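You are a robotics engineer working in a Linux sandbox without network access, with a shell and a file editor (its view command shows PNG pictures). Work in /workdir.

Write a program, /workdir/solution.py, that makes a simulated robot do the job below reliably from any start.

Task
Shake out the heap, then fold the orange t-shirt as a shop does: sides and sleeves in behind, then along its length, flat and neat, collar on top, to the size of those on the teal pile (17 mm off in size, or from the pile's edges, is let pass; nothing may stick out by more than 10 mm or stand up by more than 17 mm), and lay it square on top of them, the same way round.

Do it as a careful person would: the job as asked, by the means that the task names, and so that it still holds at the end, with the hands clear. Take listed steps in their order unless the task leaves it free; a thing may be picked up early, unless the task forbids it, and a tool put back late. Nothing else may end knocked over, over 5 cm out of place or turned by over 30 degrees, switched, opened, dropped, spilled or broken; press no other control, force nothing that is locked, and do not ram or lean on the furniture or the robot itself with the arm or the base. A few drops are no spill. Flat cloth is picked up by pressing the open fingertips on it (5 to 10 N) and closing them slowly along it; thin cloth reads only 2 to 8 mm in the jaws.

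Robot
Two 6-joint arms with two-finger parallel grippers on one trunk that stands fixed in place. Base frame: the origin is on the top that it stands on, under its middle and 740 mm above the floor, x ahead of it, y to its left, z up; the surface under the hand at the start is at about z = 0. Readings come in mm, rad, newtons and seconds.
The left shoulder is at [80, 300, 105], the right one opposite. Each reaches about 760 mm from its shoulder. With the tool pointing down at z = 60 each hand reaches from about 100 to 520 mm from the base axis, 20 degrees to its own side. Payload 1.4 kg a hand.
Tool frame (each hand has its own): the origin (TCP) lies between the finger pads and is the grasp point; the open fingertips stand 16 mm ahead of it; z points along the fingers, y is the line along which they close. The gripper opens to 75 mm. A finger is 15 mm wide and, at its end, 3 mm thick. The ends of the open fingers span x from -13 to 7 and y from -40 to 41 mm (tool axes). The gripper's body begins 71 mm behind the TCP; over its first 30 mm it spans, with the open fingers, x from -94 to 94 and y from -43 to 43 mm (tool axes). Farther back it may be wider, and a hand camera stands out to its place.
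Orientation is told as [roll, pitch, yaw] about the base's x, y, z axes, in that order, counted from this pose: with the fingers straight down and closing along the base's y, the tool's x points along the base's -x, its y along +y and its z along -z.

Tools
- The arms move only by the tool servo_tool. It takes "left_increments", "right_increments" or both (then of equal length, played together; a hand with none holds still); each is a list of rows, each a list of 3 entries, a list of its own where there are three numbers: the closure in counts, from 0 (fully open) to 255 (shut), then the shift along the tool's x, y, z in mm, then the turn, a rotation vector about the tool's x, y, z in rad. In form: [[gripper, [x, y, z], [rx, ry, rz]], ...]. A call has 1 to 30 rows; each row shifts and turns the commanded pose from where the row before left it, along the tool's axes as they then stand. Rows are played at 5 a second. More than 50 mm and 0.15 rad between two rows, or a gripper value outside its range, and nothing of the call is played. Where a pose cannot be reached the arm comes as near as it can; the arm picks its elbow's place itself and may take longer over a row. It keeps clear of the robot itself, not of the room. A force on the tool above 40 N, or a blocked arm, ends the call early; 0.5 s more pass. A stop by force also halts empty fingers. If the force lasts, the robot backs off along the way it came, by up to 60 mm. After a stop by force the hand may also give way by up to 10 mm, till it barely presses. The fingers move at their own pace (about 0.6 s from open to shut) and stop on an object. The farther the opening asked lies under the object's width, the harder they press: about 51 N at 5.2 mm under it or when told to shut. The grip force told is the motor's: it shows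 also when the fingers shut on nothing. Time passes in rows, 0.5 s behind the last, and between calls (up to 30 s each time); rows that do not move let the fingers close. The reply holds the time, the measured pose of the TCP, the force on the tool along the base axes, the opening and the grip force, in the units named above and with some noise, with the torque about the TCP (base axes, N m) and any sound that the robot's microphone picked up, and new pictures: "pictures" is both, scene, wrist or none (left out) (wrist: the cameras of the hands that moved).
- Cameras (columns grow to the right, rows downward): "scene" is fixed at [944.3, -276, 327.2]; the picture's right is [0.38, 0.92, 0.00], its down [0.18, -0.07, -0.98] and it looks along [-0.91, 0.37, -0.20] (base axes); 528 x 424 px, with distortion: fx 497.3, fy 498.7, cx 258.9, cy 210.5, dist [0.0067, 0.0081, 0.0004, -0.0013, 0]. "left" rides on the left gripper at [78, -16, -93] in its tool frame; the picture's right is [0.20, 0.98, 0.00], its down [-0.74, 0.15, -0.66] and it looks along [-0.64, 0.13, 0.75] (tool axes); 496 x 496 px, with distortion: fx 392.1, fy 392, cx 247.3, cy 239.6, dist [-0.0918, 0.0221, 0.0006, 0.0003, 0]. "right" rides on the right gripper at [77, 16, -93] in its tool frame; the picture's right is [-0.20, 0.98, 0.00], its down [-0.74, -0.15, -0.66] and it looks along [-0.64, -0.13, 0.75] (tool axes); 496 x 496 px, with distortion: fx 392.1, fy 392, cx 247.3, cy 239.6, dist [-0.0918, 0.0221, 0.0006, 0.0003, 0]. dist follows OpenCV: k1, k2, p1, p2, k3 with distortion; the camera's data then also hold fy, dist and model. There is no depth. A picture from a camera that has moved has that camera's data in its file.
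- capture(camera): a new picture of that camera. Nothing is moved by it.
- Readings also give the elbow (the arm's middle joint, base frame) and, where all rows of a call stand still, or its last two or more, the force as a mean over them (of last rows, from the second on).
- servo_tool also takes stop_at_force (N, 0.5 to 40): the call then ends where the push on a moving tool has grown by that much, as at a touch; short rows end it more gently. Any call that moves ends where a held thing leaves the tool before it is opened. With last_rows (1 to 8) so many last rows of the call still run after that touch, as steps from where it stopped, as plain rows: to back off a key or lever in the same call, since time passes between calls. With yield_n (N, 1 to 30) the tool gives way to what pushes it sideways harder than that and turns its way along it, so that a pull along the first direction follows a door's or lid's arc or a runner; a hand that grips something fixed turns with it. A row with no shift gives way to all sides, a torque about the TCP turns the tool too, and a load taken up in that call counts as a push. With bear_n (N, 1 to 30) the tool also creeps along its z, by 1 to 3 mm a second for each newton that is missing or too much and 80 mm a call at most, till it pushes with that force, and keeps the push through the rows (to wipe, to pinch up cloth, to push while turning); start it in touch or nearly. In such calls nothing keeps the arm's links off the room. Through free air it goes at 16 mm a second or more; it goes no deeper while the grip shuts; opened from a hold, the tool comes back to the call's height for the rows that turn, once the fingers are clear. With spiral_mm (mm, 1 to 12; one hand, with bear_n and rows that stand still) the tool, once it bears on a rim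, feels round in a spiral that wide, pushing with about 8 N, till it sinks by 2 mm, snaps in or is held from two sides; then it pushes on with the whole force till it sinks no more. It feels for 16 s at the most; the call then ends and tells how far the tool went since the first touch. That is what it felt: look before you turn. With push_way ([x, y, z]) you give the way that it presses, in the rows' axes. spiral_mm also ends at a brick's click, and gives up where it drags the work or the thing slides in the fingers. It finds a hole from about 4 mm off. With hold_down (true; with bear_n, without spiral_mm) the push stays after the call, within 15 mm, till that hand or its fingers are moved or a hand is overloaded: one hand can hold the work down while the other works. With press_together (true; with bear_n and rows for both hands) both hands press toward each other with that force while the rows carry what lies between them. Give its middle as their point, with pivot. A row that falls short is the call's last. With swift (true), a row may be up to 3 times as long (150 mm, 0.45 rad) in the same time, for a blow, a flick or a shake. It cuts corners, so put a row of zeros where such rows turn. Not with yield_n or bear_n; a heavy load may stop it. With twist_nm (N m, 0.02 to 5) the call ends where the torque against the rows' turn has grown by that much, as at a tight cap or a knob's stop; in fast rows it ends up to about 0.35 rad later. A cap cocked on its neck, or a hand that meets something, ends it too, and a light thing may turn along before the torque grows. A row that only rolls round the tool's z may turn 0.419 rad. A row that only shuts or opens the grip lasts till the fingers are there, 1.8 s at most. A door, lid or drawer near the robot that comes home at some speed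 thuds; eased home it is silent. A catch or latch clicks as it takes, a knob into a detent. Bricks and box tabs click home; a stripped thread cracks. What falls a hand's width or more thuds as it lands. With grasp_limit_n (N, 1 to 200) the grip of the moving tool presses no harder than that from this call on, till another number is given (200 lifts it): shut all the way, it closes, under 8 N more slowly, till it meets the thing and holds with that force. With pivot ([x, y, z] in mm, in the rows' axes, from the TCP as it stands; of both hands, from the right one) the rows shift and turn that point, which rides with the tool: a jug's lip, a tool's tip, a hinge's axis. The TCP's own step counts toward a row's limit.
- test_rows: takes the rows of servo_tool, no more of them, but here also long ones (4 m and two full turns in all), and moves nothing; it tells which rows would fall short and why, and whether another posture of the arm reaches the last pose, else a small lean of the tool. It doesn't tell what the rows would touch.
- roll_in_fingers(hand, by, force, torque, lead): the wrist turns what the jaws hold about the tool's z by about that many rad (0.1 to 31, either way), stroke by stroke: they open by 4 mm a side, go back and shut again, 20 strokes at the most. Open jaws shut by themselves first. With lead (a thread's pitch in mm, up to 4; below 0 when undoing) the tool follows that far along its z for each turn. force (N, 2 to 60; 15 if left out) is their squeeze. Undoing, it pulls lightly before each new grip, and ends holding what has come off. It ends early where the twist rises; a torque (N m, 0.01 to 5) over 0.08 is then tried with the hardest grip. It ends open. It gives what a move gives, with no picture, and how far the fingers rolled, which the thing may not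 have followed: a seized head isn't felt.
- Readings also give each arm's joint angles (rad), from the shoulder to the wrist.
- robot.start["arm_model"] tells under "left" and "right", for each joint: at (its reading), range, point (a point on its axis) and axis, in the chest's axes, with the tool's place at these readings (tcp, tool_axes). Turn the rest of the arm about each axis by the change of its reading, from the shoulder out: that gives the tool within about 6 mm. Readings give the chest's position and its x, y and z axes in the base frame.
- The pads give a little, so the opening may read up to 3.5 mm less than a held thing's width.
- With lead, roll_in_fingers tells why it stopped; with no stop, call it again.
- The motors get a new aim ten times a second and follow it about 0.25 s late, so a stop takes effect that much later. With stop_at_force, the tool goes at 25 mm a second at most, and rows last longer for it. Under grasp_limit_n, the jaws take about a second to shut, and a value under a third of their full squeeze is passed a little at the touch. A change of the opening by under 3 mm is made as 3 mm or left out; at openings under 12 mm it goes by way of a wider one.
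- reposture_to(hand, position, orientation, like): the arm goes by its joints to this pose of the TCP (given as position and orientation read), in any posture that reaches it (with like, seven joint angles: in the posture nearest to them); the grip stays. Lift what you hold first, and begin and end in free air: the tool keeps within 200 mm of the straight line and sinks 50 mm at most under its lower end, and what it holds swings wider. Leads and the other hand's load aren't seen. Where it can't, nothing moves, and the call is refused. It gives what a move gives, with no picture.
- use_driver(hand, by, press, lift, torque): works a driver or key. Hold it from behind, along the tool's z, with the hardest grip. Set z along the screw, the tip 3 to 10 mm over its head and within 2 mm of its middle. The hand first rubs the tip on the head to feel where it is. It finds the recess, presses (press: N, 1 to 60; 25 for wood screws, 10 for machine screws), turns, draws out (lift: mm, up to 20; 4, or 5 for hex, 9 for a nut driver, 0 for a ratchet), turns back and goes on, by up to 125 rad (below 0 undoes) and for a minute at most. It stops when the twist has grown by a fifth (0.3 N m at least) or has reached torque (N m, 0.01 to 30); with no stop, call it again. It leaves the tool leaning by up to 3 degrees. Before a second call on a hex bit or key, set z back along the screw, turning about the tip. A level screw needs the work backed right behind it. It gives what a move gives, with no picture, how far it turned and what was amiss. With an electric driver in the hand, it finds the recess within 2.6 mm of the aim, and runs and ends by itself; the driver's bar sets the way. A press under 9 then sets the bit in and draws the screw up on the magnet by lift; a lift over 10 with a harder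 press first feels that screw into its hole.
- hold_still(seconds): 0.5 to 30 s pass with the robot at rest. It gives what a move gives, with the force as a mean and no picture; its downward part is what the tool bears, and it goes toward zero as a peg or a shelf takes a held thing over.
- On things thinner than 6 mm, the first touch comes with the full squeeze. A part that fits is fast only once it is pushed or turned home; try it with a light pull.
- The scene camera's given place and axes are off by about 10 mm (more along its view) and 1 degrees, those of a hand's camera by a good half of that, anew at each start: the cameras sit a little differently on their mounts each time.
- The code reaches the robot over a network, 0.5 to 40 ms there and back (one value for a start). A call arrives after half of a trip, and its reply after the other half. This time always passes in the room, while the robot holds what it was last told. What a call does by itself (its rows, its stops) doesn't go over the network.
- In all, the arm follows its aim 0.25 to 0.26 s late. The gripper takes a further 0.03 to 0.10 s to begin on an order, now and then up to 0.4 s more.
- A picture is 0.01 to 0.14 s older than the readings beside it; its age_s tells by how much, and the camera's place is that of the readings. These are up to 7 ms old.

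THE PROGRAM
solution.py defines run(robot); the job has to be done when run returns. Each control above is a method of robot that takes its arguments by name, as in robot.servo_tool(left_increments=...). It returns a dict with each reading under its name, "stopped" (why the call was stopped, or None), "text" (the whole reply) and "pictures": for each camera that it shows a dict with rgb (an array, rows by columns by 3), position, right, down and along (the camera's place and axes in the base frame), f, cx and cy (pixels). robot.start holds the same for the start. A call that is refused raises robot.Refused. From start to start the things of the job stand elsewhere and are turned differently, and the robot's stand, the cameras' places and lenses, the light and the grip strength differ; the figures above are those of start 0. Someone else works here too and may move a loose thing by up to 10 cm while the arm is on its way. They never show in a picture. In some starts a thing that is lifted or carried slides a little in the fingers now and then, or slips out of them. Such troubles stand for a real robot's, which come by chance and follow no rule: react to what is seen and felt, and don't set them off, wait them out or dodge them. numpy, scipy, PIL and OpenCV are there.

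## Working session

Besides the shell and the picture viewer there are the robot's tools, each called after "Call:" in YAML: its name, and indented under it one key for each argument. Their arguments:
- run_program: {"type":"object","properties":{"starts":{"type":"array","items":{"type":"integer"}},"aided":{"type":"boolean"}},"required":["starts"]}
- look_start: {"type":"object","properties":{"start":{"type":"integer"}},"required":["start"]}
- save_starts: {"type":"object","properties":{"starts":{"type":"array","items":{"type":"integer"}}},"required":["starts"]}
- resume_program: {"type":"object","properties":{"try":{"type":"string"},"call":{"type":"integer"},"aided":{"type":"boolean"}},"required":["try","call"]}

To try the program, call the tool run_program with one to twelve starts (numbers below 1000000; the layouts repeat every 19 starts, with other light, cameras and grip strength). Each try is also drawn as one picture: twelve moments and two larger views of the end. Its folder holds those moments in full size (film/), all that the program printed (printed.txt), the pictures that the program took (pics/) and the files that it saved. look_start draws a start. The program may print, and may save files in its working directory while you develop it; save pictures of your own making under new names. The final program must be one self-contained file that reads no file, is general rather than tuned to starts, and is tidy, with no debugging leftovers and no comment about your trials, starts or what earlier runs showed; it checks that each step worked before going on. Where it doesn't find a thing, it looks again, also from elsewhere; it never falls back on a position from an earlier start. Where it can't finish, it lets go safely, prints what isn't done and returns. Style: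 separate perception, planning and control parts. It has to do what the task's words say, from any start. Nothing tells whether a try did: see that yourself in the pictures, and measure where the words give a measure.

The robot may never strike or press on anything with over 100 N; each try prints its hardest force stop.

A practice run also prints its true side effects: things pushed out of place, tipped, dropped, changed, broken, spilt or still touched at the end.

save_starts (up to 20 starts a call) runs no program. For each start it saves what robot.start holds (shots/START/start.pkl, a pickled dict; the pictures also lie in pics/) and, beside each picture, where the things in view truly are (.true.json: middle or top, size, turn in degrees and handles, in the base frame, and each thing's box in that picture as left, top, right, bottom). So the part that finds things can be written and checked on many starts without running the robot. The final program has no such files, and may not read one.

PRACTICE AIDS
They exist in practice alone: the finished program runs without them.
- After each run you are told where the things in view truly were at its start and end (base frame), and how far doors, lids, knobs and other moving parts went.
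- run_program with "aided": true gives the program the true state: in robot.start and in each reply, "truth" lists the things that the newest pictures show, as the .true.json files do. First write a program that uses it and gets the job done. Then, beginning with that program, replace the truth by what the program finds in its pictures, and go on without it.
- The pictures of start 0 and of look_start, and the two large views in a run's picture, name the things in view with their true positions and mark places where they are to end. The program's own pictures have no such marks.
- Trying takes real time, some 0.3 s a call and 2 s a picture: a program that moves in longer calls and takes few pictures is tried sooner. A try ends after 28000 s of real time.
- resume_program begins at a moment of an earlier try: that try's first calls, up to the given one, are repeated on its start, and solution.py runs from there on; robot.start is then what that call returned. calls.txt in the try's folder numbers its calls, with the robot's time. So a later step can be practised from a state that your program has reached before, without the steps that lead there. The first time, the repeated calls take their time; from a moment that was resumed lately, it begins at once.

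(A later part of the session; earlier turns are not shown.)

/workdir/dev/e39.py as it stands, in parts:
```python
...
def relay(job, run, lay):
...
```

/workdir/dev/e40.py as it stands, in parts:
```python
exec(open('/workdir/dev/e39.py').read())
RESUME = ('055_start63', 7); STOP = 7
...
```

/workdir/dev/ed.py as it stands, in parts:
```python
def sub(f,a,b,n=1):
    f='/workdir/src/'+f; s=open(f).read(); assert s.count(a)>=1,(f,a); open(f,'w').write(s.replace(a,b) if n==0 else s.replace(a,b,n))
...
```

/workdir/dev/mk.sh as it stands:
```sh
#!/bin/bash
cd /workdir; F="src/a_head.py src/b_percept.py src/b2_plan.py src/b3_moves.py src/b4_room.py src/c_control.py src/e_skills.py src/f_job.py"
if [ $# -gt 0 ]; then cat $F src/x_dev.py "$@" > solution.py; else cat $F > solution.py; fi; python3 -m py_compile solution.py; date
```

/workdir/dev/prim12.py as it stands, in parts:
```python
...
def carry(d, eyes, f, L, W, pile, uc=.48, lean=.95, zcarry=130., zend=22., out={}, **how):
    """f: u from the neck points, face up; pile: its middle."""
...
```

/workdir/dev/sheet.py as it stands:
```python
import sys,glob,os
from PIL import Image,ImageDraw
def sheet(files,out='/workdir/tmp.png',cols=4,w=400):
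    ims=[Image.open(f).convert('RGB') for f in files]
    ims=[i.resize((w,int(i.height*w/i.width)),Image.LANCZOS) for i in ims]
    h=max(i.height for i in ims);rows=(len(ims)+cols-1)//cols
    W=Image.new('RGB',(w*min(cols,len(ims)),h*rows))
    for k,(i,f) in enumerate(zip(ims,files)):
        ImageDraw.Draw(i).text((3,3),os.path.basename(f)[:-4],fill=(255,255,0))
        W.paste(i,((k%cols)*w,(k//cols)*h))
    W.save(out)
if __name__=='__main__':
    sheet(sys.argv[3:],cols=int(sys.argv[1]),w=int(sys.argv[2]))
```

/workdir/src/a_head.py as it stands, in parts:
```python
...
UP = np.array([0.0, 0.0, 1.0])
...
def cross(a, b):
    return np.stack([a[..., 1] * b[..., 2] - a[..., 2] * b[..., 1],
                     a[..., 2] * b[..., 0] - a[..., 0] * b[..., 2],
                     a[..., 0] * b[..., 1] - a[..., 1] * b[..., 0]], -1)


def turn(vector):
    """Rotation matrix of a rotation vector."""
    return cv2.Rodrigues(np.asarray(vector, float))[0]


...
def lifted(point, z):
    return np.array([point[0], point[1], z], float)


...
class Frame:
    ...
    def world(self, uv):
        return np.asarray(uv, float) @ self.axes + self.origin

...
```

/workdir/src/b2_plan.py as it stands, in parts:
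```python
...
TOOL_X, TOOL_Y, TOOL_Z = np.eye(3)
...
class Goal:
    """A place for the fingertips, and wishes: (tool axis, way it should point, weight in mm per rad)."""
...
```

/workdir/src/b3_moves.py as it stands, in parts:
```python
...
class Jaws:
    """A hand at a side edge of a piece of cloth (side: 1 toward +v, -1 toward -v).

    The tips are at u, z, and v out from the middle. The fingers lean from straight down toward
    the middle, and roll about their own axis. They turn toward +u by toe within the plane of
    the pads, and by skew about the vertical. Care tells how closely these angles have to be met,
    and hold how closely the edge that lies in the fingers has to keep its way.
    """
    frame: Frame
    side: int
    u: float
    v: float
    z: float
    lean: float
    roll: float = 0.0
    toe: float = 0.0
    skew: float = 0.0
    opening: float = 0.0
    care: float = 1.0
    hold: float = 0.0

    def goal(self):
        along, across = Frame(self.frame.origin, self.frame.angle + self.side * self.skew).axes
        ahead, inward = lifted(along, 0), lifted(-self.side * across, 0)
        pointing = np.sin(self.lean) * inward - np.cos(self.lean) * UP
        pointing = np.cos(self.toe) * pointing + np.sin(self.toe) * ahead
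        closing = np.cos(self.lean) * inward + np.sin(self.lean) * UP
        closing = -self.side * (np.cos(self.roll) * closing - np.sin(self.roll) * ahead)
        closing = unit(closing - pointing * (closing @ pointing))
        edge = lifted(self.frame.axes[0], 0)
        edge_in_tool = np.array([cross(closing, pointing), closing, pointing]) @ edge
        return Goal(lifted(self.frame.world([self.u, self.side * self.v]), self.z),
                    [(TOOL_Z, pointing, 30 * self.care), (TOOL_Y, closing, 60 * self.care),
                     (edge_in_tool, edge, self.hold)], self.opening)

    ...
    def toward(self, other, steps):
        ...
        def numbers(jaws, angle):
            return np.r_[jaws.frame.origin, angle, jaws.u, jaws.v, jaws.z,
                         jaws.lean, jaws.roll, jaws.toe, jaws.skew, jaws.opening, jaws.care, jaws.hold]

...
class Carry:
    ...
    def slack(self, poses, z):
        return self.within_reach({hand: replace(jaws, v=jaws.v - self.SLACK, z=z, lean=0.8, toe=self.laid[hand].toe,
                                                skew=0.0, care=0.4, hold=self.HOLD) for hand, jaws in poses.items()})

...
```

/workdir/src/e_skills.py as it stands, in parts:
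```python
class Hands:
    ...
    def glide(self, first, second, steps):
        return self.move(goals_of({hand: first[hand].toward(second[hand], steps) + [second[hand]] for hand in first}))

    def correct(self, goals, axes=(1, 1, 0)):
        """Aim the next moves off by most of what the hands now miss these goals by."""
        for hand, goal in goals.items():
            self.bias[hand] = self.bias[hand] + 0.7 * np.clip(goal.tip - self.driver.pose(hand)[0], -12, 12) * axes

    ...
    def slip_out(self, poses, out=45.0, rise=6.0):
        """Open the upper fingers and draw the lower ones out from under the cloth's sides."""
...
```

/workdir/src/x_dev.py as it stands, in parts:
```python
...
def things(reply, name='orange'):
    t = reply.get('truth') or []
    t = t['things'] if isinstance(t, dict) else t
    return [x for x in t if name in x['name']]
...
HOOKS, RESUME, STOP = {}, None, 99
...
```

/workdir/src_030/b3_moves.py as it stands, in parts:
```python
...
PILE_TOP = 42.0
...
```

```bash
cd /workdir && ls runs/056_start63; cat runs/056_start63/log.txt; grep -E "R LAID|R laid" runs/055_start*/log.txt | cut -c1-250
```

```text
calls.txt
film
film.png
laid.pkl
log.txt
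pics
printed.txt
solution.py
trace.pkl
v014_laid.png
R off left [ 0.4 -1.7 -0.7]
R off right [-1.5 -1.1 -1. ]
  [1] move<glide<lay               t=359.7 real=757 l aim[368.5 465.2 102. ] off[-0.5 -0.3 -4.1] z[ 60 -58 -55] F[ 0.   1.  -0.2] e=1.57 w=5.8 
  [1] move<glide<lay               t=359.7 real=757 r aim[370.5 382.1 102. ] off[ 0.1 -1.3 -2.6] z[  5  92 -39] F[ 1.3  2.1 -0.4] e=0.58 w=6.8 
  [2] move<glide<lay               t=361.0 real=767 l aim[370.9 465.4  84.8] off[-0.4  1.4  2.5] z[ 61 -57 -56] F[0.5 0.8 0.2] e=1.61 w=5.8 
  [2] move<glide<lay               t=361.0 real=767 r aim[372.5 383.1  83.8] off[-1.6 -1.8  5.7] z[  5  91 -40] F[ 0.3 -1.5  0.3] e=0.57 w=6.8 
  [3] move<glide<lay               t=362.8 real=783 l aim[395.9 465.6  76.8] off[-3.8 -1.2  0. ] z[ 61 -57 -56] F[-2.  -1.1  0.7] e=1.59 w=5.8 
  [3] move<glide<lay               t=362.8 real=783 r aim[397.4 383.2  75.8] off[-5.2  1.4  5.7] z[  5  95 -32] F[-0.1 -0.8  0.5] e=0.56 w=6.8 
  [4] move<glide<lay               t=364.6 real=800 l aim[400.8 485.6  62.8] off[-1.6 -5.3  2.4] z[ 60 -70 -39] F[-0.9 -3.8  0.9] e=1.29 w=5.8 
  [4] move<glide<lay               t=364.6 real=800 r aim[402.5 363.2  61.8] off[-8.1  5.3 -2.7] z[  3  92 -39] F[2.7 5.5 0.2] e=0.66 w=6.8 
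  [5] move<slip_out<lay            t=367.4 real=819 l aim[373.5 521.3 150.8] off[-0.2 -1.6 -1.7] z[ 69 -51 -50] F[0.8 1.9 0.5] e=1.25 w=26.3 
  [5] move<slip_out<lay            t=367.4 real=819 r aim[400.6 318.1 150. ] off[-1.6  1.6 -9.3] z[  4  93 -37] F[-0.9 -0.6  0.1] e=1.00 w=25.9 
  [6] travel<park<look_at          t=371.4 real=822 r aim[ 283.8 -416.2  206.1] off[ 4.2  1.1 -0.1] z[ 35 -11 -93] F[0.1 0.6 1. ] e=1.60 w=74.5 
  [7] travel<look_from<look_at     t=374.4 real=824 l aim[321.7 473.1 276.1] off[ 1.6 -0.3  0.7] z[ 66 -15 -74] F[0.7 0.2 0.2] e=1.58 w=74.9 
  [8] look_from<look_at<look_round t=375.1 real=825 l aim[321.7 473.1 276.1] off[ 1.6 -0.3  0.7] z[ 66 -15 -74] F[0.9 1.  1.1] e=1.58 w=74.9 
  [9] travel<look_from<look_at     t=376.5 real=826 l aim[345.6 375.1 273.7] off[-0.4 -0.9 -2.3] z[ 62   1 -78] F[0.7 0.6 1.6] e=1.77 w=74.9 
  [10] look_from<look_at<look_round t=377.2 real=828 l aim[345.6 375.1 273.7] off[-0.7 -1.1 -2.5] z[ 62   1 -78] F[ 0.5 -0.2 -0.3] e=1.77 w=74.9 
  [11] travel<look_from<look_at     t=378.3 real=829 l aim[326.7 298.  297.5] off[-1.1 -0.2 -4.4] z[ 52   8 -85] F[-0.2  0.1 -0.6] e=1.54 w=74.9 
  [12] look_from<look_at<look_round t=379.0 real=830 l aim[326.7 298.  297.5] off[-1.  -0.4 -3.8] z[ 53   8 -85] F[-0.4  0.2 -0.9] e=1.54 w=74.9 
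  [13] travel<look_from<look_at     t=380.4 real=831 l aim[464.6 437.8 278.3] off[-3.5 -1.4 -8.8] z[ 48  -9 -87] F[-0.5  0.5 -0.6] e=1.07 w=74.9 
  [14] look_from<look_at<look_round t=381.1 real=832 l aim[464.6 437.8 278.3] off[-3.5 -1.4 -8.8] z[ 48  -9 -87] F[-1.3 -1.4 -0.4] e=1.07 w=74.9 
R LAID box u -105.5 91.0 v -94.5 99.0 rect [-6.  3.] [194. 194.] 3.5 sides [(-91, 90), (-93, 94), (-94, 97), (-93, 96), (-84, 91), (-78, 84)] ends [(-95, 85), (-93, 91), (-92, 86)]
R   laid own [[-66, -57, 50], [-48, 65, 53], [-33, -55, 67], [3, 25, 56]] corners [[84, -83], [85, 82], [-86, 83], [-88, -92]] neck [-93.  -6.] top 92.0 open 0.23
runs/055_start63/log.txt:R LAID box u -93.5 104.5 v -97.5 97.5 rect [ 6. -0.] [196. 197.] -0.9 sides [(-90, 84), (-94, 91), (-97, 96), (-96, 97), (-88, 91), (-84, 82)] ends [(-90, 97), (-72, 103), (-86, 104)]
runs/055_start76/log.txt:R LAID box u -108.5 106.0 v -94.5 100.5 rect [-1.  3.] [195. 214.] 0.0 sides [(-91, 99), (-91, 99), (-94, 100), (-93, 99), (-87, 96), (-82, 91)] ends [(-92, 98), (-96, 106), (-101, 104)]
runs/055_start77/log.txt:R LAID box u -110.0 109.0 v -94.5 99.0 rect [0. 2.] [194. 217.] -1.7 sides [(-87, 91), (-91, 96), (-94, 99), (-94, 99), (-88, 94), (-81, 88)] ends [(-98, 104), (-95, 107), (-99, 107)]
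runs/055_start79/log.txt:R LAID box u -111.5 110.5 v -93.0 94.5 rect [-1.  0.] [188. 220.] -0.8 sides [(-87, 93), (-91, 94), (-91, 94), (-90, 93), (-87, 85), (-88, 75)] ends [(-98, 94), (-101, 104), (-98, 110)]
runs/055_start80/log.txt:R LAID box u -108.5 106.0 v -99.0 88.5 rect [-1. -5.] [188. 214.] 0.0 sides [(-96, 87), (-97, 88), (-93, 88), (-90, 87), (-84, 85), (-84, 82)] ends [(-93, 91), (-95, 104), (-93, 104)]
runs/055_start84/log.txt:R LAID box u -113.0 107.5 v -94.5 90.0 rect [-3. -2.] [184. 220.] 0.0 sides [(-87, 90), (-93, 90), (-94, 90), (-93, 90), (-90, 90), (-88, 84)] ends [(-90, 97), (-96, 107), (-101, 106)]
runs/055_start85/log.txt:R LAID box u -107.0 107.5 v -91.5 97.5 rect [1. 4.] [190. 212.] 3.2 sides [(-84, 82), (-87, 88), (-91, 96), (-90, 96), (-84, 88), (-82, 84)] ends [(-93, 106), (-92, 106), (-90, 101)]
runs/055_start86/log.txt:R LAID box u -110.0 103.0 v -85.5 97.5 rect [-2.  5.] [183. 212.] -1.7 sides [(-82, 93), (-82, 96), (-85, 97), (-84, 94), (-81, 93), (-72, 93)] ends [(-99, 89), (-93, 103), (-99, 98)]
runs/055_start88/log.txt:R LAID box u -111.5 98.5 v -87.0 99.0 rect [-6.  6.] [186. 210.] 0.0 sides [(-78, 96), (-85, 99), (-85, 97), (-78, 97), (-79, 96), (-79, 91)] ends [(-96, 94), (-98, 98), (-104, 94)]
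runs/055_start90/log.txt:R LAID box u -98.0 109.0 v -91.5 99.0 rect [6. 4.] [190. 207.] 0.0 sides [(-88, 90), (-90, 94), (-91, 99), (-91, 99), (-88, 96), (-84, 82)] ends [(-90, 106), (-84, 107), (-93, 101)]
runs/055_start91/log.txt:R LAID box u -110.0 103.0 v -102.0 106.5 rect [-2.  3.] [207. 212.] 2.4 sides [(-100, 93), (-102, 100), (-100, 103), (-97, 106), (-91, 106), (-82, 96)] ends [(-96, 98), (-95, 101), (-96, 97)]
runs/055_start92/log.txt:R LAID box u -104.0 109.0 v -90.0 102.0 rect [2. 6.] [192. 213.] 0.0 sides [(-70, 97), (-87, 102), (-90, 100), (-90, 97), (-82, 91), (-78, 85)] ends [(-86, 106), (-92, 109), (-102, 106)]
```

```bash
cd /workdir && ls runs/055_start63/*.png runs/055_start76/*.png; python3 dev/sheet.py 3 520 runs/055_start63/v*_laid.png runs/056_start63/v014_laid.png runs/055_start76/v*_laid.png; grep -E "R   laid own" runs/055_start*/log.txt | cut -c1-250; python3 dev/fin.py 055
```

```text
runs/055_start63/film.png
runs/055_start63/h179.png
runs/055_start63/v018_shirt.png
runs/055_start63/v041_shirt.png
runs/055_start63/v085_shirt.png
runs/055_start63/v102_packet.png
runs/055_start63/v113_packet.png
runs/055_start63/v127_packet.png
runs/055_start63/v144_packet.png
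runs/055_start63/v166_laid.png
runs/055_start63/v179_final.png
runs/055_start63/v_pile.png
runs/055_start76/film.png
runs/055_start76/h172.png
runs/055_start76/v018_shirt.png
runs/055_start76/v034_shirt.png
runs/055_start76/v078_shirt.png
runs/055_start76/v095_packet.png
runs/055_start76/v106_packet.png
runs/055_start76/v120_packet.png
runs/055_start76/v137_packet.png
runs/055_start76/v159_laid.png
runs/055_start76/v172_final.png
runs/055_start76/v_pile.png
runs/055_start63/log.txt:R   laid own [[-58, -60, 47], [-45, 66, 54], [-28, -58, 65], [8, 29, 53]] corners [[97, -85], [104, 81], [-80, 86], [-84, -92]] neck [-71.  -7.] top 84.0 open 0.23
runs/055_start76/log.txt:R   laid own [[-56, -60, 48], [-66, 66, 48], [-30, -55, 64], [9, 10, 47]] corners [[103, 85], [-89, 94], [-88, -90], [99, -81]] neck [-98.  -2.] top 82.0 open 0.25
runs/055_start77/log.txt:R   laid own [[-66, -56, 48], [-73, 67, 47], [-31, -57, 67], [18, 24, 47]] corners [[106, 85], [-92, 80], [-92, -87], [104, -81]] neck [-97.  -2.] top 77.0 open 0.27
runs/055_start79/log.txt:R   laid own [[-63, -55, 48], [-51, 74, 48], [-42, -51, 71], [34, 10, 46]] corners [[111, 74], [-83, 97], [-93, -86], [87, -90]] neck [-100.    2.] top 87.0 open 0.25
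runs/055_start80/log.txt:R   laid own [[-56, -69, 49], [-55, 67, 47], [-19, -53, 68], [29, 19, 47]] corners [[105, 76], [-92, 73], [-86, -92], [89, -85]] neck [-96.  -8.] top 87.0 open 0.24
runs/055_start84/log.txt:R   laid own [[-46, -61, 47], [-67, 65, 47], [-29, -46, 65], [-17, 37, 50]] corners [[102, 77], [-95, 86], [-92, -85], [92, -89]] neck [-92. -11.] top 84.0 open 0.25
runs/055_start85/log.txt:R   laid own [[-48, -61, 48], [-31, 48, 47], [-30, -67, 74], [29, 18, 56]] corners [[102, -84], [95, 81], [-78, 85], [-91, -86]] neck [-92.  -9.] top 87.0 open 0.24
runs/055_start86/log.txt:R   laid own [[-75, -56, 47], [-67, 71, 47], [-21, -55, 65], [31, 19, 52]] corners [[100, 90], [-91, 90], [-89, -81], [93, -72]] neck [-93.   5.] top 86.0 open 0.25
runs/055_start88/log.txt:R   laid own [[-60, -62, 47], [-60, 71, 48], [-31, -51, 70], [48, -4, 52]] corners [[92, 84], [-87, 91], [-97, -74], [95, -82]] neck [-99.   3.] top 92.0 open 0.24
runs/055_start90/log.txt:R   laid own [[-44, -61, 46], [-53, 56, 47], [-40, -22, 60], [10, 14, 47]] corners [[104, -85], [100, 81], [-87, 89], [-88, -90]] neck [-86.   4.] top 80.0 open 0.25
runs/055_start91/log.txt:R   laid own [[-56, -62, 49], [-47, 64, 47], [-33, -45, 68], [9, -1, 46]] corners [[94, -84], [87, 95], [-92, 86], [-90, -100]] neck [-99.  -4.] top 91.0 open 0.26
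runs/055_start92/log.txt:R   laid own [[-59, -58, 47], [-77, 60, 46], [-30, -39, 74], [34, 1, 62]] corners [[102, -77], [102, 88], [-84, 100], [-72, -83]] neck [-92.  13.] top 81.0 open 0.25
63 ['222x186'] [0.6, 0.2] [6.1, 7.2] | L [-23  -8   1   5] c(  8   2) a 0.9 | F [-17  -5   1  -1] c(  6  -1) a-0.0 top ['84.0', '75.0'] ['73.5'] []
76 ['225x187'] [0.8, 0.0] [6.7, 7.5] | L [ -6  -8   0   6] c( -1   3) a-0.0 | F [ -2  -4  -2   4] c( -1   3) a-0.0 top ['82.0', '73.0'] ['73.5'] []
77 ['217x188'] [0.8, 0.0] [7.8, 4.7] [7.5, 8.6] | L [ -2  -8  -2   6] c( -2   4) a 1.7 | F [ -1  -6  -2   6] c( -2   4) a-0.0 top ['77.0', '73.0'] ['73.5'] []
79 ['226x182'] [0.4, 0.2] [7.9, 9.2] | L [ -2  -5   0  -2] c( -2  -1) a 0.8 | F [ -2  -2   2  -5] c(  0  -4) a 2.2 | F [  1  -2   0  -4] c( -2  -2) a 2.2 | F [  1  -2   0  -4] c( -2  -2) a 2.9 | F [  1  -2   0  -4] c( -2  -2) a 3.0 top ['87.0', '76.0', '76.0', '76.0', '75.0'] ['91.5', '78.', '78.', '76.5'] []
80 ['226x178'] [0.8, -0.2] [7.3, 8.8] | L [ -7  -8   4  -5] c( -0  -4) a-0.0 | F [ -4  -4  -1  -2] c( -0  -0) a-0.0 top ['87.0', '74.0'] ['73.5'] []
84 ['226x182'] [0.8, 0.0] [8.2, 8.2] | L [ -4  -4  -2  -2] c(  0  -0) a-0.0 | F [ -2  -1  -4   2] c(  0   3) a-1.8 | F [  0  -1  -4   2] c( -0   3) a-1.0 top ['84.0', '74.0', '73.0'] ['87.', '72.'] []
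85 ['226x172'] [0.2, 0.4] [7.7, 8.0] | L [-10  -4  -4   4] c(  3   4) a-3.2 | F [ -8   0  -6  -0] c(  4   2) a-1.7 | F [ -2  -1  -4  -2] c(  0   1) a-3.4 top ['87.0', '76.0', '73.0'] ['76.5', '73.5'] []
86 ['218x178'] [0.8, -0.6] [7.8, 7.6] | L [  0 -16  -9   3] c( -8   6) a 1.7 | F [  6 -12  -8   0] c( -9   4) a-3.2 top ['86.0', '71.0'] ['70.5'] []
88 ['223x180'] [0.8, 0.0] [7.3, 9.0] | L [ -3 -16 -10   6] c( -6   8) a-0.0 | F [  0 -13  -5   5] c( -6   5) a-0.0 | F [  2 -13  -5   6] c( -7   6) a 0.8 | F [  0 -10  -6   8] c( -5   7) a-0.0 | F [ -2  -8  -6  10] c( -4   8) a-0.0 top ['92.0', '80.0', '76.0', '76.0', '75.0'] ['76.5', '75.', '75.', '73.5'] []
90 ['216x187'] [0.2, 0.0] [5.9, 7.7] | L [-20  -2  -2   4] c(  8   3) a-0.0 | F [-12   0  -0  -1] c(  6  -0) a 2.3 | F [-10  -1  -2   0] c(  5   1) a-0.0 | F [ -6  -1  -2   2] c(  2   2) a 1.2 top ['80.0', '74.0', '72.0', '72.0'] ['75.', '75.', '73.5'] []
91 ['226x191'] [0.2, 0.4] [8.4, 7.7] | L [-10  -6   6  13] c(  2   3) a-2.4 | F [ -2  -4  10   8] c( -1  -0) a-4.8 | F [ -2  -4   8   8] c( -1   0) a-4.9 top ['91.0', '78.0', '76.0'] ['75.', '73.5'] []
92 ['215x184'] [0.0, 0.2] [7.7, 6.6] | L [-14  -2  -2   6] c(  6   4) a-0.0 | F [ -8  -1   0   7] c(  3   3) a-0.0 | F [ -8  -1  -1   4] c(  3   2) a-2.5 | F [ -8  -1  -1   4] c(  3   2) a-2.3 | F [ -8  -1  -1   4] c(  3   2) a-2.4 top ['81.0', '78.0', '75.0', '76.0', '74.0'] ['79.5', '78.', '78.', '76.5'] []
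```

View /workdir/tmp.png

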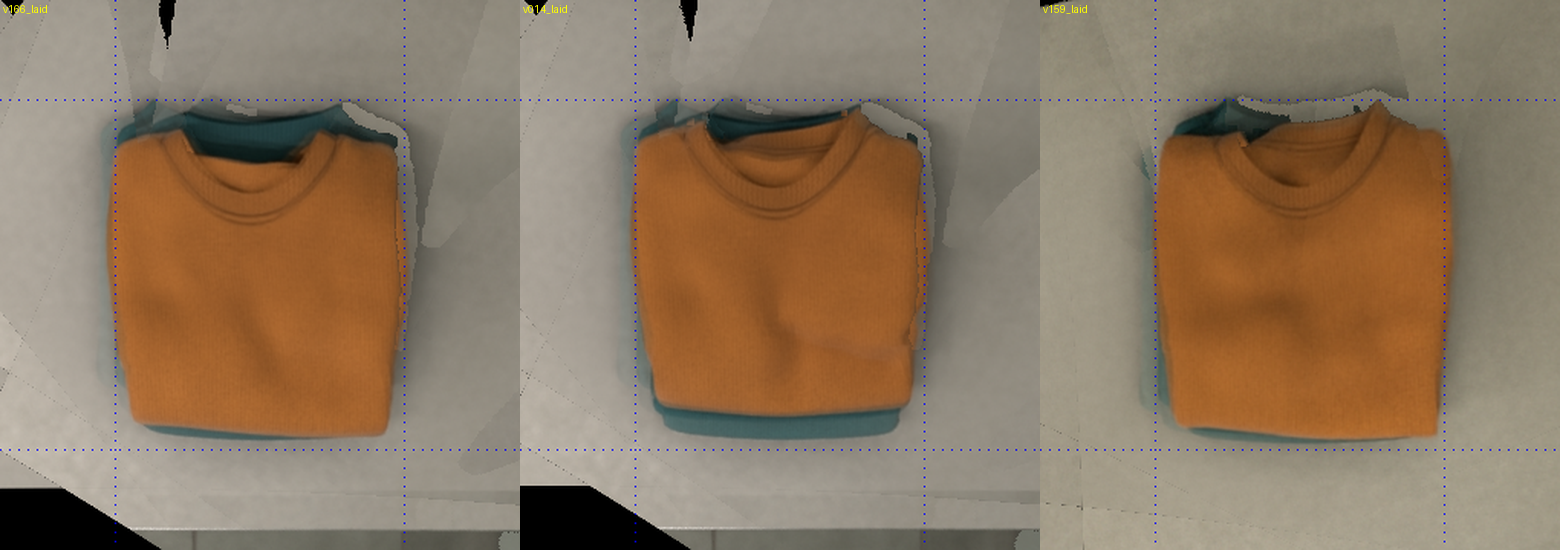

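```bash
cd /workdir && cat dev/t6.py dev/t7.py dev/e38.py dev/e37.py; cp solution.py /tmp/sol_overlay.py; dev/mk.sh; for r in 055_start63 055_start76 055_start90 056_start63; do echo == $r; python3 dev/t6.py $r; done
```

```text
exec(open('/workdir/dev/t2.py').read().split("if __name__")[0])
np.set_printoptions(precision=0,suppress=True,linewidth=220)
for d in [d for a in sys.argv[1:] for d in sorted(glob.glob(f'/workdir/runs/{a}*'))]:
    T=pickle.load(open(d+'/trace.pkl','rb')); k=max(i for i,t in enumerate(T) if t['who']==['packet']); T=T[k:]
    print(d[-7:])
    for i,t in enumerate(T):
        if not t['truth']: continue
        x=t['truth'][0]; f=Frame(*t['packet']) if i<7 else Frame(*t['pile'])
        l=lambda p: np.r_[f.local(np.array(p)),p[2]]
        hands=[l(t['poses'][h][0]) for h in HANDS] if 'poses' in t else ''
        print('  ',i,t['who'][1:2],'neck',l(x['neck']),'hem',l(x['own_corners'][0]),l(x['own_corners'][1]),'mid',l(x['centre']),'top',x['top_z'],'hands',*hands)
import pickle,glob,sys,numpy as np,cv2
rows=[]
for d in sys.argv[1].split(','):
    T=pickle.load(open(glob.glob(f'/workdir/runs/{d}*')[0]+'/trace.pkl','rb')); k=max(i for i,t in enumerate(T) if t['who']==['packet']); T=T[k:]
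    ims=[]
    for i in map(int,sys.argv[2].split(',')):
        p=T[i]['pics'][sys.argv[3]]['rgb']
        if sys.argv[3]=='scene':
            P=T[i]['pics']['scene']; l=np.array([P['right'],P['down'],P['along']])@(np.array(T[i]['truth'][0]['centre'])-P['position']); c=np.clip((l[:2]/l[2]*P['f']+[P['cx'],P['cy']]).astype(int),[100,70],[428,354]); p=cv2.resize(p[c[1]-70:c[1]+70,c[0]-100:c[0]+100],None,fx=2.2,fy=2.2,interpolation=cv2.INTER_CUBIC)
        else: p=cv2.resize(p,None,fx=0.75,fy=0.75,interpolation=cv2.INTER_AREA)
        p=p.copy(); cv2.putText(p,f'{d[-2:]} {i}',(4,16),0,0.55,(255,255,0),1); ims.append(p)
    rows.append(np.hstack(ims))
cv2.imwrite('/workdir/tmp.png',np.vstack(rows)[...,::-1])
exec(open('/workdir/dev/e37.py').read())
PICS |= {'lay_on_pile', 'scoop'}
TRACE = []
def _trace(ok, d, paths, *a, **k):
    who = callers(7)
    if who[0] == 'move' and 'lay_on_pile' in who and 'slide' not in who:
        j = JOB[0]
        TRACE.append(dict(call=NCALL[0], who=who, truth=things(d.reply), poses={h: d.pose(h) for h in HANDS}, q={h: d.joints(h) for h in HANDS}, w=W(),
                          packet=(j.packet.frame.origin, j.packet.frame.angle), pile=(j.pile.frame.origin, j.pile.frame.angle), pics=d.reply.get('pictures')))
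        pickle.dump(TRACE, open('trace.pkl', 'wb'))
after(Driver, 'play', _trace)
def _pk(r, job):
    if job.toes:
        rep = job.driver.robot.capture(camera='scene')
        TRACE.append(dict(call=NCALL[0], who=['packet'], truth=things(rep), pics=rep.get('pictures'), packet=(job.packet.frame.origin, job.packet.frame.angle), pile=(job.pile.frame.origin, job.pile.frame.angle)))
after(Job, 'find_packet', _pk)

HOOKS[6] = laid_look
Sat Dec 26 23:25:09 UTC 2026
== 055_start63
start63
   0 [] neck [-101.   -3.    2.] hem [-72. -59.   6.] [-66.  67.  11.] mid [11. -3. 13.] top 30.0 hands
   1 ['descend'] neck [-101.   -3.    2.] hem [-72. -59.   6.] [-66.  67.  11.] mid [11. -2. 13.] top 30.0 hands [-28.  98.  41.] [-13. -96.  40.]
   2 ['scoop'] neck [-99.   2.   2.] hem [-68. -51.  10.] [-55.  67.  11.] mid [14. -1. 15.] top 40.0 hands [ 4. 54. 27.] [ -4. -50.  29.]
   3 ['scoop'] neck [-99.  -6.   2.] hem [-67. -56.   8.] [-56.  64.  11.] mid [11. -2. 13.] top 38.0 hands [-4. 56.  9.] [ -4. -59.   9.]
   4 ['glide'] neck [-96.  -6.   2.] hem [-68. -58.  10.] [-58.  65.  14.] mid [ 8. -3. 18.] top 45.0 hands [-7. 56. 22.] [ -7. -61.  24.]
   5 ['glide'] neck [-92.  -3.  21.] hem [-68. -53.  43.] [-55.  60.  45.] mid [ 6.  1. 41.] top 88.0 hands [-7. 42. 60.] [ -7. -44.  59.]
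   6 ['glide'] neck [-92.  -3.  94.] hem [-68. -53. 117.] [-53.  60. 115.] mid [  6.   1. 112.] top 163.0 hands [ -5.  41. 131.] [ -7. -42. 133.]
   7 ['glide'] neck [-70.  -9.  95.] hem [-45. -54. 111.] [-43.  56. 120.] mid [ 16.  -5. 120.] top 165.0 hands [  3.  38. 139.] [  3. -44. 139.]
   8 ['glide'] neck [-72.  -9.  63.] hem [-47. -55.  78.] [-44.  58.  86.] mid [16. -4. 87.] top 131.0 hands [  2.  40. 105.] [  3. -45. 105.]
   9 ['glide'] neck [-71.  -6.  45.] hem [-58. -60.  47.] [-45.  65.  54.] mid [14. -4. 58.] top 83.0 hands [ 2. 55. 62.] [ -1. -59.  56.]
   10 ['slip_out'] neck [-71.  -7.  45.] hem [-58. -60.  47.] [-45.  66.  54.] mid [14. -5. 59.] top 84.0 hands [-22.  94. 144.] [  -2. -107.  132.]
== 055_start76
start76
   0 [] neck [-104.   -2.    6.] hem [-72. -63.   6.] [-71.  67.   5.] mid [10. -3. 13.] top 34.0 hands
   1 ['descend'] neck [-104.   -2.    6.] hem [-72. -63.   6.] [-71.  67.   5.] mid [10. -3. 13.] top 34.0 hands [-40. 101.  41.] [ -2. -98.  39.]
   2 ['scoop'] neck [-103.    5.    2.] hem [-71. -57.   6.] [-67.  71.   5.] mid [ 9.  2. 15.] top 37.0 hands [ 8. 53. 28.] [ -6. -49.  29.]
   3 ['scoop'] neck [-103.    0.    6.] hem [-70. -57.   6.] [-67.  70.   7.] mid [ 7.  2. 13.] top 40.0 hands [-1. 57. 11.] [ -7. -58.   8.]
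   4 ['glide'] neck [-100.    1.    2.] hem [-70. -62.   7.] [-67.  69.  10.] mid [ 4.  2. 18.] top 47.0 hands [-4. 57. 24.] [ -7. -59.  23.]
   5 ['glide'] neck [-95.   2.   8.] hem [-60. -59.  30.] [-62.  62.  35.] mid [ 4.  2. 42.] top 88.0 hands [-6. 41. 59.] [ -5. -45.  62.]
   6 ['glide'] neck [-96.   1.  79.] hem [-61. -60. 101.] [-64.  61. 106.] mid [  2.   1. 112.] top 158.0 hands [ -6.  41. 129.] [ -6. -45. 133.]
   7 ['glide'] neck [-82.   4.  85.] hem [-46. -59.  99.] [-51.  56. 118.] mid [ 14.  -3. 118.] top 173.0 hands [  6.  35. 142.] [  5. -48. 135.]
   8 ['glide'] neck [-83.   6.  51.] hem [-48. -57.  68.] [-51.  59.  79.] mid [13. -1. 83.] top 133.0 hands [  5.  38. 104.] [  4. -45. 102.]
   9 ['glide'] neck [-96.  -2.  45.] hem [-56. -60.  48.] [-62.  67.  48.] mid [12.  0. 58.] top 93.0 hands [ 5. 55. 65.] [  1. -61.  56.]
   10 ['slip_out'] neck [-98.  -2.  45.] hem [-56. -60.  48.] [-66.  66.  48.] mid [11.  1. 58.] top 82.0 hands [-26.  92. 142.] [  -7. -110.  133.]
== 055_start90
start90
   0 [] neck [-100.    1.    2.] hem [-75. -66.   5.] [-66.  63.   6.] mid [ 9. -3. 13.] top 32.0 hands
   1 ['descend'] neck [-100.    1.    2.] hem [-75. -66.   5.] [-66.  63.   6.] mid [ 9. -3. 13.] top 32.0 hands [-11. 100.  42.] [ -4. -95.  39.]
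   2 ['scoop'] neck [-102.   -0.    2.] hem [-74. -66.   5.] [-64.  58.   6.] mid [ 7. -4. 15.] top 38.0 hands [-3. 49. 27.] [ -4. -53.  28.]
   3 ['scoop'] neck [-102.   -1.    2.] hem [-75. -67.   5.] [-64.  57.   5.] mid [ 5. -4. 13.] top 35.0 hands [-8. 58.  7.] [ -5. -60.   9.]
   4 ['glide'] neck [-101.   -4.    3.] hem [-78. -70.   6.] [-64.  58.   9.] mid [ 2. -7. 18.] top 43.0 hands [-9. 56. 25.] [-10. -63.  23.]
   5 ['glide'] neck [-93.   1.  11.] hem [-64. -62.  31.] [-57.  56.  25.] mid [ 5. -1. 44.] top 92.0 hands [-7. 44. 58.] [ -7. -44.  61.]
   6 ['glide'] neck [-94.   6.  89.] hem [-64. -59. 103.] [-56.  58. 108.] mid [  4.   1. 122.] top 168.0 hands [ -6.  44. 143.] [ -7. -42. 136.]
   7 ['glide'] neck [-80.  -3.  86.] hem [-47. -65.  99.] [-50.  52.  95.] mid [ 12.  -7. 121.] top 168.0 hands [ -1.  43. 138.] [  4. -47. 139.]
   8 ['glide'] neck [-79.  -2.  56.] hem [-47. -65.  71.] [-46.  53.  63.] mid [14. -7. 90.] top 140.0 hands [  3.  45. 105.] [  2. -45. 109.]
   9 ['glide'] neck [-86.   4.  43.] hem [-43. -61.  45.] [-52.  56.  46.] mid [11. -2. 57.] top 78.0 hands [-2. 59. 59.] [  1. -55.  53.]
   10 ['slip_out'] neck [-86.   4.  43.] hem [-44. -61.  46.] [-53.  56.  47.] mid [11. -2. 59.] top 80.0 hands [-12. 104. 146.] [  -2. -102.  132.]
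== 056_start63Traceback (most recent call last):
  File "/workdir/dev/t6.py", line 4, in <module>
    T=pickle.load(open(d+'/trace.pkl','rb')); k=max(i for i,t in enumerate(T) if t['who']==['packet']); T=T[k:]
                                                ~~~^^^^^^^^^^^^^^^^^^^^^^^^^^^^^^^^^^^^^^^^^^^^^^^^^^^
ValueError: max() iterable argument is empty
```

```bash
cd /workdir && cp -r src src_bak_ctx13 && cat dev/ed.py && python3 - <<'E'
exec(open('/workdir/dev/ed.py').read())
f='b3_moves.py'
import os
p='src/'+f if 'src/' not in open('/workdir/dev/ed.py').read() else f
sub(p,'''    the pads, and by skew about the vertical. Care tells how closely these angles have to be met,
    and hold how closely the edge that lies in the fingers has to keep its way.''','''    the pads, and by skew about the vertical; pitch tilts all that, with +u rising. Care tells how closely
    these angles have to be met, and hold how closely the edge that lies in the fingers has to keep its way.''')
sub(p,'''    hold: float = 0.0

    def goal''','''    hold: float = 0.0
    pitch: float = 0.0

    def goal''')
sub(p,'''        return Goal(lifted(self.frame.world([self.u, self.side * self.v]), self.z),
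                    [(TOOL_Z, pointing, 30 * self.care), (TOOL_Y, closing, 60 * self.care),
                     (edge_in_tool, edge, self.hold)], self.opening)''','''        tilt = turn(self.pitch * cross(edge, UP))
        return Goal(lifted(self.frame.world([self.u, self.side * self.v]), self.z),
                    [(TOOL_Z, tilt @ pointing, 30 * self.care), (TOOL_Y, tilt @ closing, 60 * self.care),
                     (edge_in_tool, tilt @ edge, self.hold)], self.opening)''')
sub(p,"jaws.opening, jaws.care, jaws.hold]","jaws.opening, jaws.care, jaws.hold, jaws.pitch]")
E
cat > dev/e41.py <<'E'
exec(open('/workdir/dev/e39.py').read())
RESUME = ('055_start63', 7); STOP = 7
def tilted(stations):
    def lay(job, hands, carry, over):
        last = over
        for i, (du, z, pitch, n) in enumerate(stations):
            nxt = {h: replace(j, u=j.u + du, pitch=pitch) for h, j in carry.slack(carry.laid, PILE_TOP + z).items()}
            hands.glide(last, nxt, n); last = nxt
            x = things(job.driver.reply)
            if i == 0: hands.correct({hand: jaws.goal() for hand, jaws in nxt.items()}, (1, 1, 1))
        hands.glide(last, carry.laid, 6)
        hands.slip_out(carry.laid)
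    return lay
HOOKS['init'] = lambda job: relay(job, RESUME[0], tilted([(-40, 75, 0.35, 6), (-38, 52, 0.35, 3), (-5, 40, 0.35, 5)]))
E
dev/mk.sh dev/e41.py; cat src/x_dev.py; python3 - <<'E'
import numpy as np,cv2
e=np.array([1.,0,0]);UP=np.array([0,0,1.])
print(cv2.Rodrigues(0.3*np.cross(e,UP))[0]@e)
E
```

```text
def sub(f,a,b,n=1):
    f='/workdir/src/'+f; s=open(f).read(); assert s.count(a)>=1,(f,a); open(f,'w').write(s.replace(a,b) if n==0 else s.replace(a,b,n))
def between(f,a,b,new):
    f='/workdir/src/'+f; s=open(f).read(); i=s.index(a); j=s.index(b,i) if b else len(s); open(f,'w').write(s[:i]+new+s[j:])
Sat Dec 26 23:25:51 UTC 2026


# ================================================================ DEV OVERLAY
import pickle, time, os, sys, re, traceback
np.set_printoptions(precision=1, suppress=True, linewidth=200)
T0 = time.time()
LOG = open('log.txt', 'w')
START = int(re.findall(r'start(\d+)', os.getcwd())[-1]) if 'start' in os.getcwd() else -1
NCALL, PICS, JOB = [0], set(), [None]
def say(*a):
    print(*a, file=LOG, flush=True)
def things(reply, name='orange'):
    t = reply.get('truth') or []
    t = t['things'] if isinstance(t, dict) else t
    return [x for x in t if name in x['name']]
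def fmt(f):
    if isinstance(f, Piece): return fmt(f.frame) + ' %.0fx%.0f' % (f.length, f.width)
    return '(%.0f,%.0f,%.2f)' % (*f.origin, f.angle) if isinstance(f, Frame) else str(f)
def callers(n=5):
    f, out = sys._getframe(2), []
    while f and len(out) < n:
        if f.f_code.co_name not in ('wrapped', '<listcomp>', '<lambda>', 'play', 'fly', '<genexpr>'): out.append(f.f_code.co_name)
        f = f.f_back
    return out
_play = Driver.play
def play(self, paths, pictures='none', *a, **k):
    who = callers()
    if pictures == 'none' and who[0] not in ('travel','look_from') and PICS & set(who[:4]): pictures = 'both'
    ok = _play(self, paths, pictures, *a, **k)
    r = self.reply
    for h in paths:
        p, R = self.pose(h); c, _ = self.aimed(h)
        say(f"  [{NCALL[0]}] {'<'.join(who[:3]):28s} t={r['clock']:.1f} real={time.time()-T0:.0f} {h[0]} aim{c} off{p-c} z{np.round(R[:,2]*100).astype(int)} F{np.array(r[h+'_wrist_force'])} e={self.joints(h)[2]:.2f} w={r[h+'_gripper_width']}", '' if ok else 'FAIL %s %s' % (r['stopped'], [x for x in r['text'].split('\n') if 'reach' in x]))
    teal = [np.array(x['centre'][:2]) for x in things(r, 'teal') if x['centre'][2] > 20]
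    if teal:
        if 'teal' in LAST and np.linalg.norm(teal[0] - LAST['teal']) > 1.5: say('R   TEAL MOVED', NCALL[0], '<'.join(who[:3]), teal[0] - LAST['teal'])
        LAST['teal'] = teal[0]
    if not ok: say('R FAIL', NCALL[0], '<'.join(who[:3]), r['stopped'], [x for x in r['text'].split('\n') if 'reach' in x])
    return ok
Driver.play = play
class Counted:
    def __init__(s, r): s.r = r; s.start = r.start; s.Refused = r.Refused
    def __getattr__(s, n):
        def f(*a, **k):
            NCALL[0] += 1
            return getattr(s.r, n)(*a, **k)
        return f
def tell(frame, tag):
    for x in things(JOB[0].driver.reply):
        say('R  ', tag, 'own', np.c_[frame.local(np.array(x['own_corners'])), np.array(x['own_corners'])[:, 2]].round().astype(int).tolist(), 'corners', frame.local(np.array(x['corners'])).round().astype(int).tolist(), 'neck', frame.local(x['neck']).round(), 'top', x['top_z'], 'open', x['lies_open'])
def draw(views, frame, name, z=8, ur=(-60, 500), vr=(-300, 300), us=(0, 217, 434)):
    t = TopView(views, frame, ur, vr, z, 1.0); im = t.rgb.copy()
    for v in (-94.5, 94.5): im[::6, int(v - vr[0])] = (0, 0, 255)
    for u in us: im[int(u - ur[0]), ::6] = (0, 0, 255)
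    cv2.imwrite(name + '.png', im[..., ::-1])
def draw_piece(views, frame, name, z): draw(views, frame, name, z, (-180, 180), (-170, 170), (-114.5, 114.5))
def after(owner, name, fn):
    old = owner[name] if isinstance(owner, dict) else getattr(owner, name)
    def wrapped(*a, **k):
        r = old(*a, **k); fn(r, *a, **k); return r
    owner.__setitem__(name, wrapped) if isinstance(owner, dict) else setattr(owner, name, wrapped)
G = globals(); LAST = {}
def W(): return [JOB[0].driver.width(h) for h in HANDS]
def keep(name, views):
    pickle.dump([(v.rgb, v.labels, v.lens, v.distortion, v.camera()) for v in views], open(name + '.pkl', 'wb'))
def _shirt(r, job):
    say('R shirt', NCALL[0], fmt(job.shirt), job.folded, [tuple(e) for e in side_edges(cloth_points(r, job.shirt, 6), job.shirt, (20, 60, 120, 200, 280, 350, 420)).astype(int).tolist()] if job.folded else '')
    draw(r, job.shirt, 'v%03d_shirt' % NCALL[0], 5); tell(job.shirt, 'shirt')
def _packet(r, job):
    say('R packet', NCALL[0], fmt(job.packet)); draw_piece(LAST['pts'], job.packet.frame, 'v%03d_packet' % NCALL[0], 15); tell(job.packet.frame, 'packet')
def _pile(r, views, frame):
    say('R pile', NCALL[0], fmt(r), [(r.frame.local(x['centre']).round().tolist(), round(float(np.degrees(wrap(np.radians(x['yaw'] - 90) - r.frame.angle))), 1)) for x in things(JOB[0].driver.reply, 'teal')] if r else '')
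    if r: draw_piece(views, r.frame, 'v_pile', 36); keep('pile', views)
def extent(p, name):
    rows = [p[np.abs(p[:, 0] - u) < 4, 1] for u in (-85, -60, -30, 0, 40, 85)]; cols = [p[np.abs(p[:, 1] - v) < 4, 0] for v in (-70, 0, 70)]
    c, s, a = cv2.minAreaRect(np.float32(p)); a = (a + 45) % 90 - 45
    say('R', name, 'box u', p[:, 0].min(), p[:, 0].max(), 'v', p[:, 1].min(), p[:, 1].max(), 'rect', np.round(c), np.round(sorted(s)), round(a, 1), 'sides', [(int(r.min()), int(r.max())) for r in rows if len(r)], 'ends', [(int(r.min()), int(r.max())) for r in cols if len(r)])
def _foot(r, views, frame, label, *a):
    if label == ORANGE and len(r):
        extent(r, 'FINAL'); draw_piece(views, frame, 'v%03d_final' % NCALL[0], 60); tell(frame, 'final'); keep('final', views)
_footprint0 = footprint
after(Job, 'find_shirt', _shirt); after(Job, 'find_packet', _packet); after(G, 'fit_pile', _pile); after(G, 'footprint', _foot)
def _height(r, views, frame, zs):
    col = np.zeros((260, 230), np.uint8)
    for u, v, z in r: col[int(u + 130):int(u + 132), int(v + 115):int(v + 117)] = np.clip((z - zs[0] - 3) / 45 * 255, 1, 255)
    im = cv2.applyColorMap(col, cv2.COLORMAP_TURBO); im[col == 0] = 0
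    cv2.imwrite('h%03d.png' % NCALL[0], np.vstack([TopView(views, frame, (-130, 130), (-115, 115), zs[0] + 22, 1.0).rgb[..., ::-1], im])); keep('h%03d' % NCALL[0], views)
    say('R   height', NCALL[0], len(r), len(r) and np.percentile(r[:, 2], [5, 50, 95, 99.5, 100]), peaks(r, 0, 24)[:3].round().astype(int).tolist(), 'true', [x['top_z'] for x in things(JOB[0].driver.reply)])
after(G, 'height_map', _height)
after(G, 'cloth_points', lambda r, views, *a: LAST.update(pts=views))
after(Job, 'find_strip', lambda r, job: say('R strip', fmt(r)))
after(G, 'match_outline', lambda r, *a: say('   match', fmt(r[0]), round(r[1], 2), round(r[2], 2)))
after(G, 'find_part', lambda r, v, shirt, *a, **k: say('R   sleeve', shirt.local(r[0].world(a[0])) - a[0], round(r[0].angle - shirt.angle, 2), round(r[1], 2)))
after(G, 'calibrate', lambda r, *a: say('R calibrated', fmt(r[0]), round(r[1], 2)))
after(G, 'plan_slide', lambda r, p, piece, end, z: say('R slide', NCALL[0], fmt(piece.frame), '->', fmt(end), r and {h: (p.round().tolist(), round(l, 1)) for h, (p, l) in r.presses.items()}))
after(Hands, 'pinch', lambda r, *a: say('R   pinch', NCALL[0], W())); after(Hands, 'nip', lambda r, *a: say('R   nip', NCALL[0], r, W()))
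after(Hands, 'scoop', lambda r, h, c: say('R   scoop', NCALL[0], r, W(), JOB[0].toes))
after(Hands, 'prepare', lambda r, h, o, *a: say('R   plan', callers()[1:3], round(h.postures.search(o)[0]), h.flipped))
after(Hands, 'nudge', lambda r, h, n: say('R   nudge', NCALL[0], JOB[0].pile.frame.local(n.frame.origin).round(), round(n.overhang), [round(h.postures.search({k: n.outline()})[0]) if np.isfinite(h.postures.search({k: n.outline()})[0]) else None for k in HANDS]))
after(Driver, 'anchor', lambda r, d, h: say('R anchor', NCALL[0], h, d.adrift, d.pose(h)[0] - d.aimed(h)[0], d.reply['text'][-200:].replace('\n', '|')))
_survey = Job.survey
def survey(job):
    f = f'/workdir/cache/{START}.pkl'
    if not os.path.exists(f):
        _survey(job); pickle.dump((job.driver.robot.start, {h: job.driver.arms[h].errors for h in HANDS}, (job.shirt.origin, job.shirt.angle), job.eyes.fingers), open(f, 'wb')); return
    _, e, sh, job.eyes.fingers = pickle.load(open(f, 'rb'))
    for h in HANDS: job.driver.arms[h].errors = e[h]
    job.shirt = Frame(*sh); job.room = Room(job.driver.arms, job.shirt); job.eyes.park(*HANDS)
    exec(open('/workdir/dev/layouts.py').read().split('if __name__')[0], LAST); p = LAST['L'][START % 19][1]
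    job.find_pile(Frame(np.array(p['centre'][:2]), np.radians(p['yaw'] - 90)))
Job.survey = survey
def state(job): return dict(start=job.driver.robot.start, errors={h: job.driver.arms[h].errors for h in HANDS}, fingers=job.eyes.fingers, shirt=(job.shirt.origin, job.shirt.angle), folded=list(job.folded), table=job.room.table, toes=job.toes, **{k: v and (v.frame.origin, v.frame.angle, v.length, v.width) for k, v in (('pile', job.pile), ('packet', job.packet))})
HOOKS, RESUME, STOP = {}, None, 99
def run(robot):
    r, first = Counted(robot), 0
    if robot.start['clock'] > 0:
        s = pickle.load(open(f'/workdir/runs/{RESUME[0]}/state{RESUME[1]}.pkl', 'rb')); first = RESUME[1]; r.start = s['start']
    job = JOB[0] = Job(r); d = job.driver
    if first:
        d.reply = robot.start; job.eyes.fingers = s['fingers']; job.shirt = Frame(*s['shirt']); job.folded = s['folded']; job.toes = s['toes']
        for h in HANDS: d.arms[h].errors = s['errors'][h]; d.take_up(h); d.opening[h] = d.width(h)
        job.pile, job.packet = (v and Piece(Frame(v[0], v[1]), v[2], v[3]) for v in (s['pile'], s['packet']))
        if job.pile.length < 222: job.pile = Piece(job.pile.frame.at([1.5, 0]), job.pile.length + 14, job.pile.width + 11)
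        job.room = Room(d.arms, job.shirt); job.room.table = s['table']; job.room.set_pile(job.pile); d.postures.obstacles = pile_as_balls(job.pile)
    HOOKS.get('init', lambda j: 0)(job)
    for k, (name, step) in list(enumerate(job.steps()))[first:STOP]:
        if k: pickle.dump(state(job), open(f'state{k}.pkl', 'wb'))
        say('R == step', k, name, 'at call', NCALL[0], 't', round(d.reply['clock']), 'real', round(time.time() - T0))
        try:
            step(); HOOKS.get(k, lambda j: 0)(job)
        except Exception as e:
            say('R TROUBLE', repr(e), '' if isinstance(e, Trouble) else traceback.format_exc()); print('TROUBLE', repr(e)); job.hands.put_down(); return
def laid_look(job):
    views = job.eyes.look_round(job.pile.frame.origin)
    uv = _footprint0(views, job.pile.frame, ORANGE, np.arange(PILE_TOP + 6, PILE_TOP + 30, 4))
    if len(uv): extent(uv, 'LAID'); draw_piece(views, job.pile.frame, 'v%03d_laid' % NCALL[0], 60); tell(job.pile.frame, 'laid'); keep('laid', views)
[0.95533649 0.         0.29552021]
```

Call:
resume_program:
  try: "055_start63"
  call: 154
  aided: true

```text
start 63: the program ran to its end; ended at 382 s after 14 calls; force stops 0; side effects: none; picture: runs/057_start63/film.png
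truly, at the start (base frame, mm): orange t-shirt middle [297.0, -73.0, 2.0], its own corners (two of the hem, then the upper outer ends) [[528.0, 94.0, 2.0], [529.0, -239.0, 2.0], [183.0, -326.0, 3.0], [181.0, 179.0, 3.0]], the middle of its top edge [94.0, -74.0, 2.0], 100% lying open; folded teal t-shirt middle [396.0, 424.0, 31.0], turned 89.0 degrees; folded teal t-shirt middle [386.0, 422.0, 10.0], turned 87.0 degrees
truly, at the end (base frame, mm): orange t-shirt middle [408.0, 422.0, 62.0], its own corners (two of the hem, then the upper outer ends) [[340.0, 368.0, 47.0], [354.0, 492.0, 54.0], [368.0, 370.0, 68.0], [406.0, 456.0, 59.0]], the middle of its top edge [307.0, 420.0, 44.0], 23% lying open; folded teal t-shirt middle [396.0, 424.0, 31.0], turned 89.0 degrees; folded teal t-shirt middle [386.0, 422.0, 10.0], turned 87.0 degrees
```

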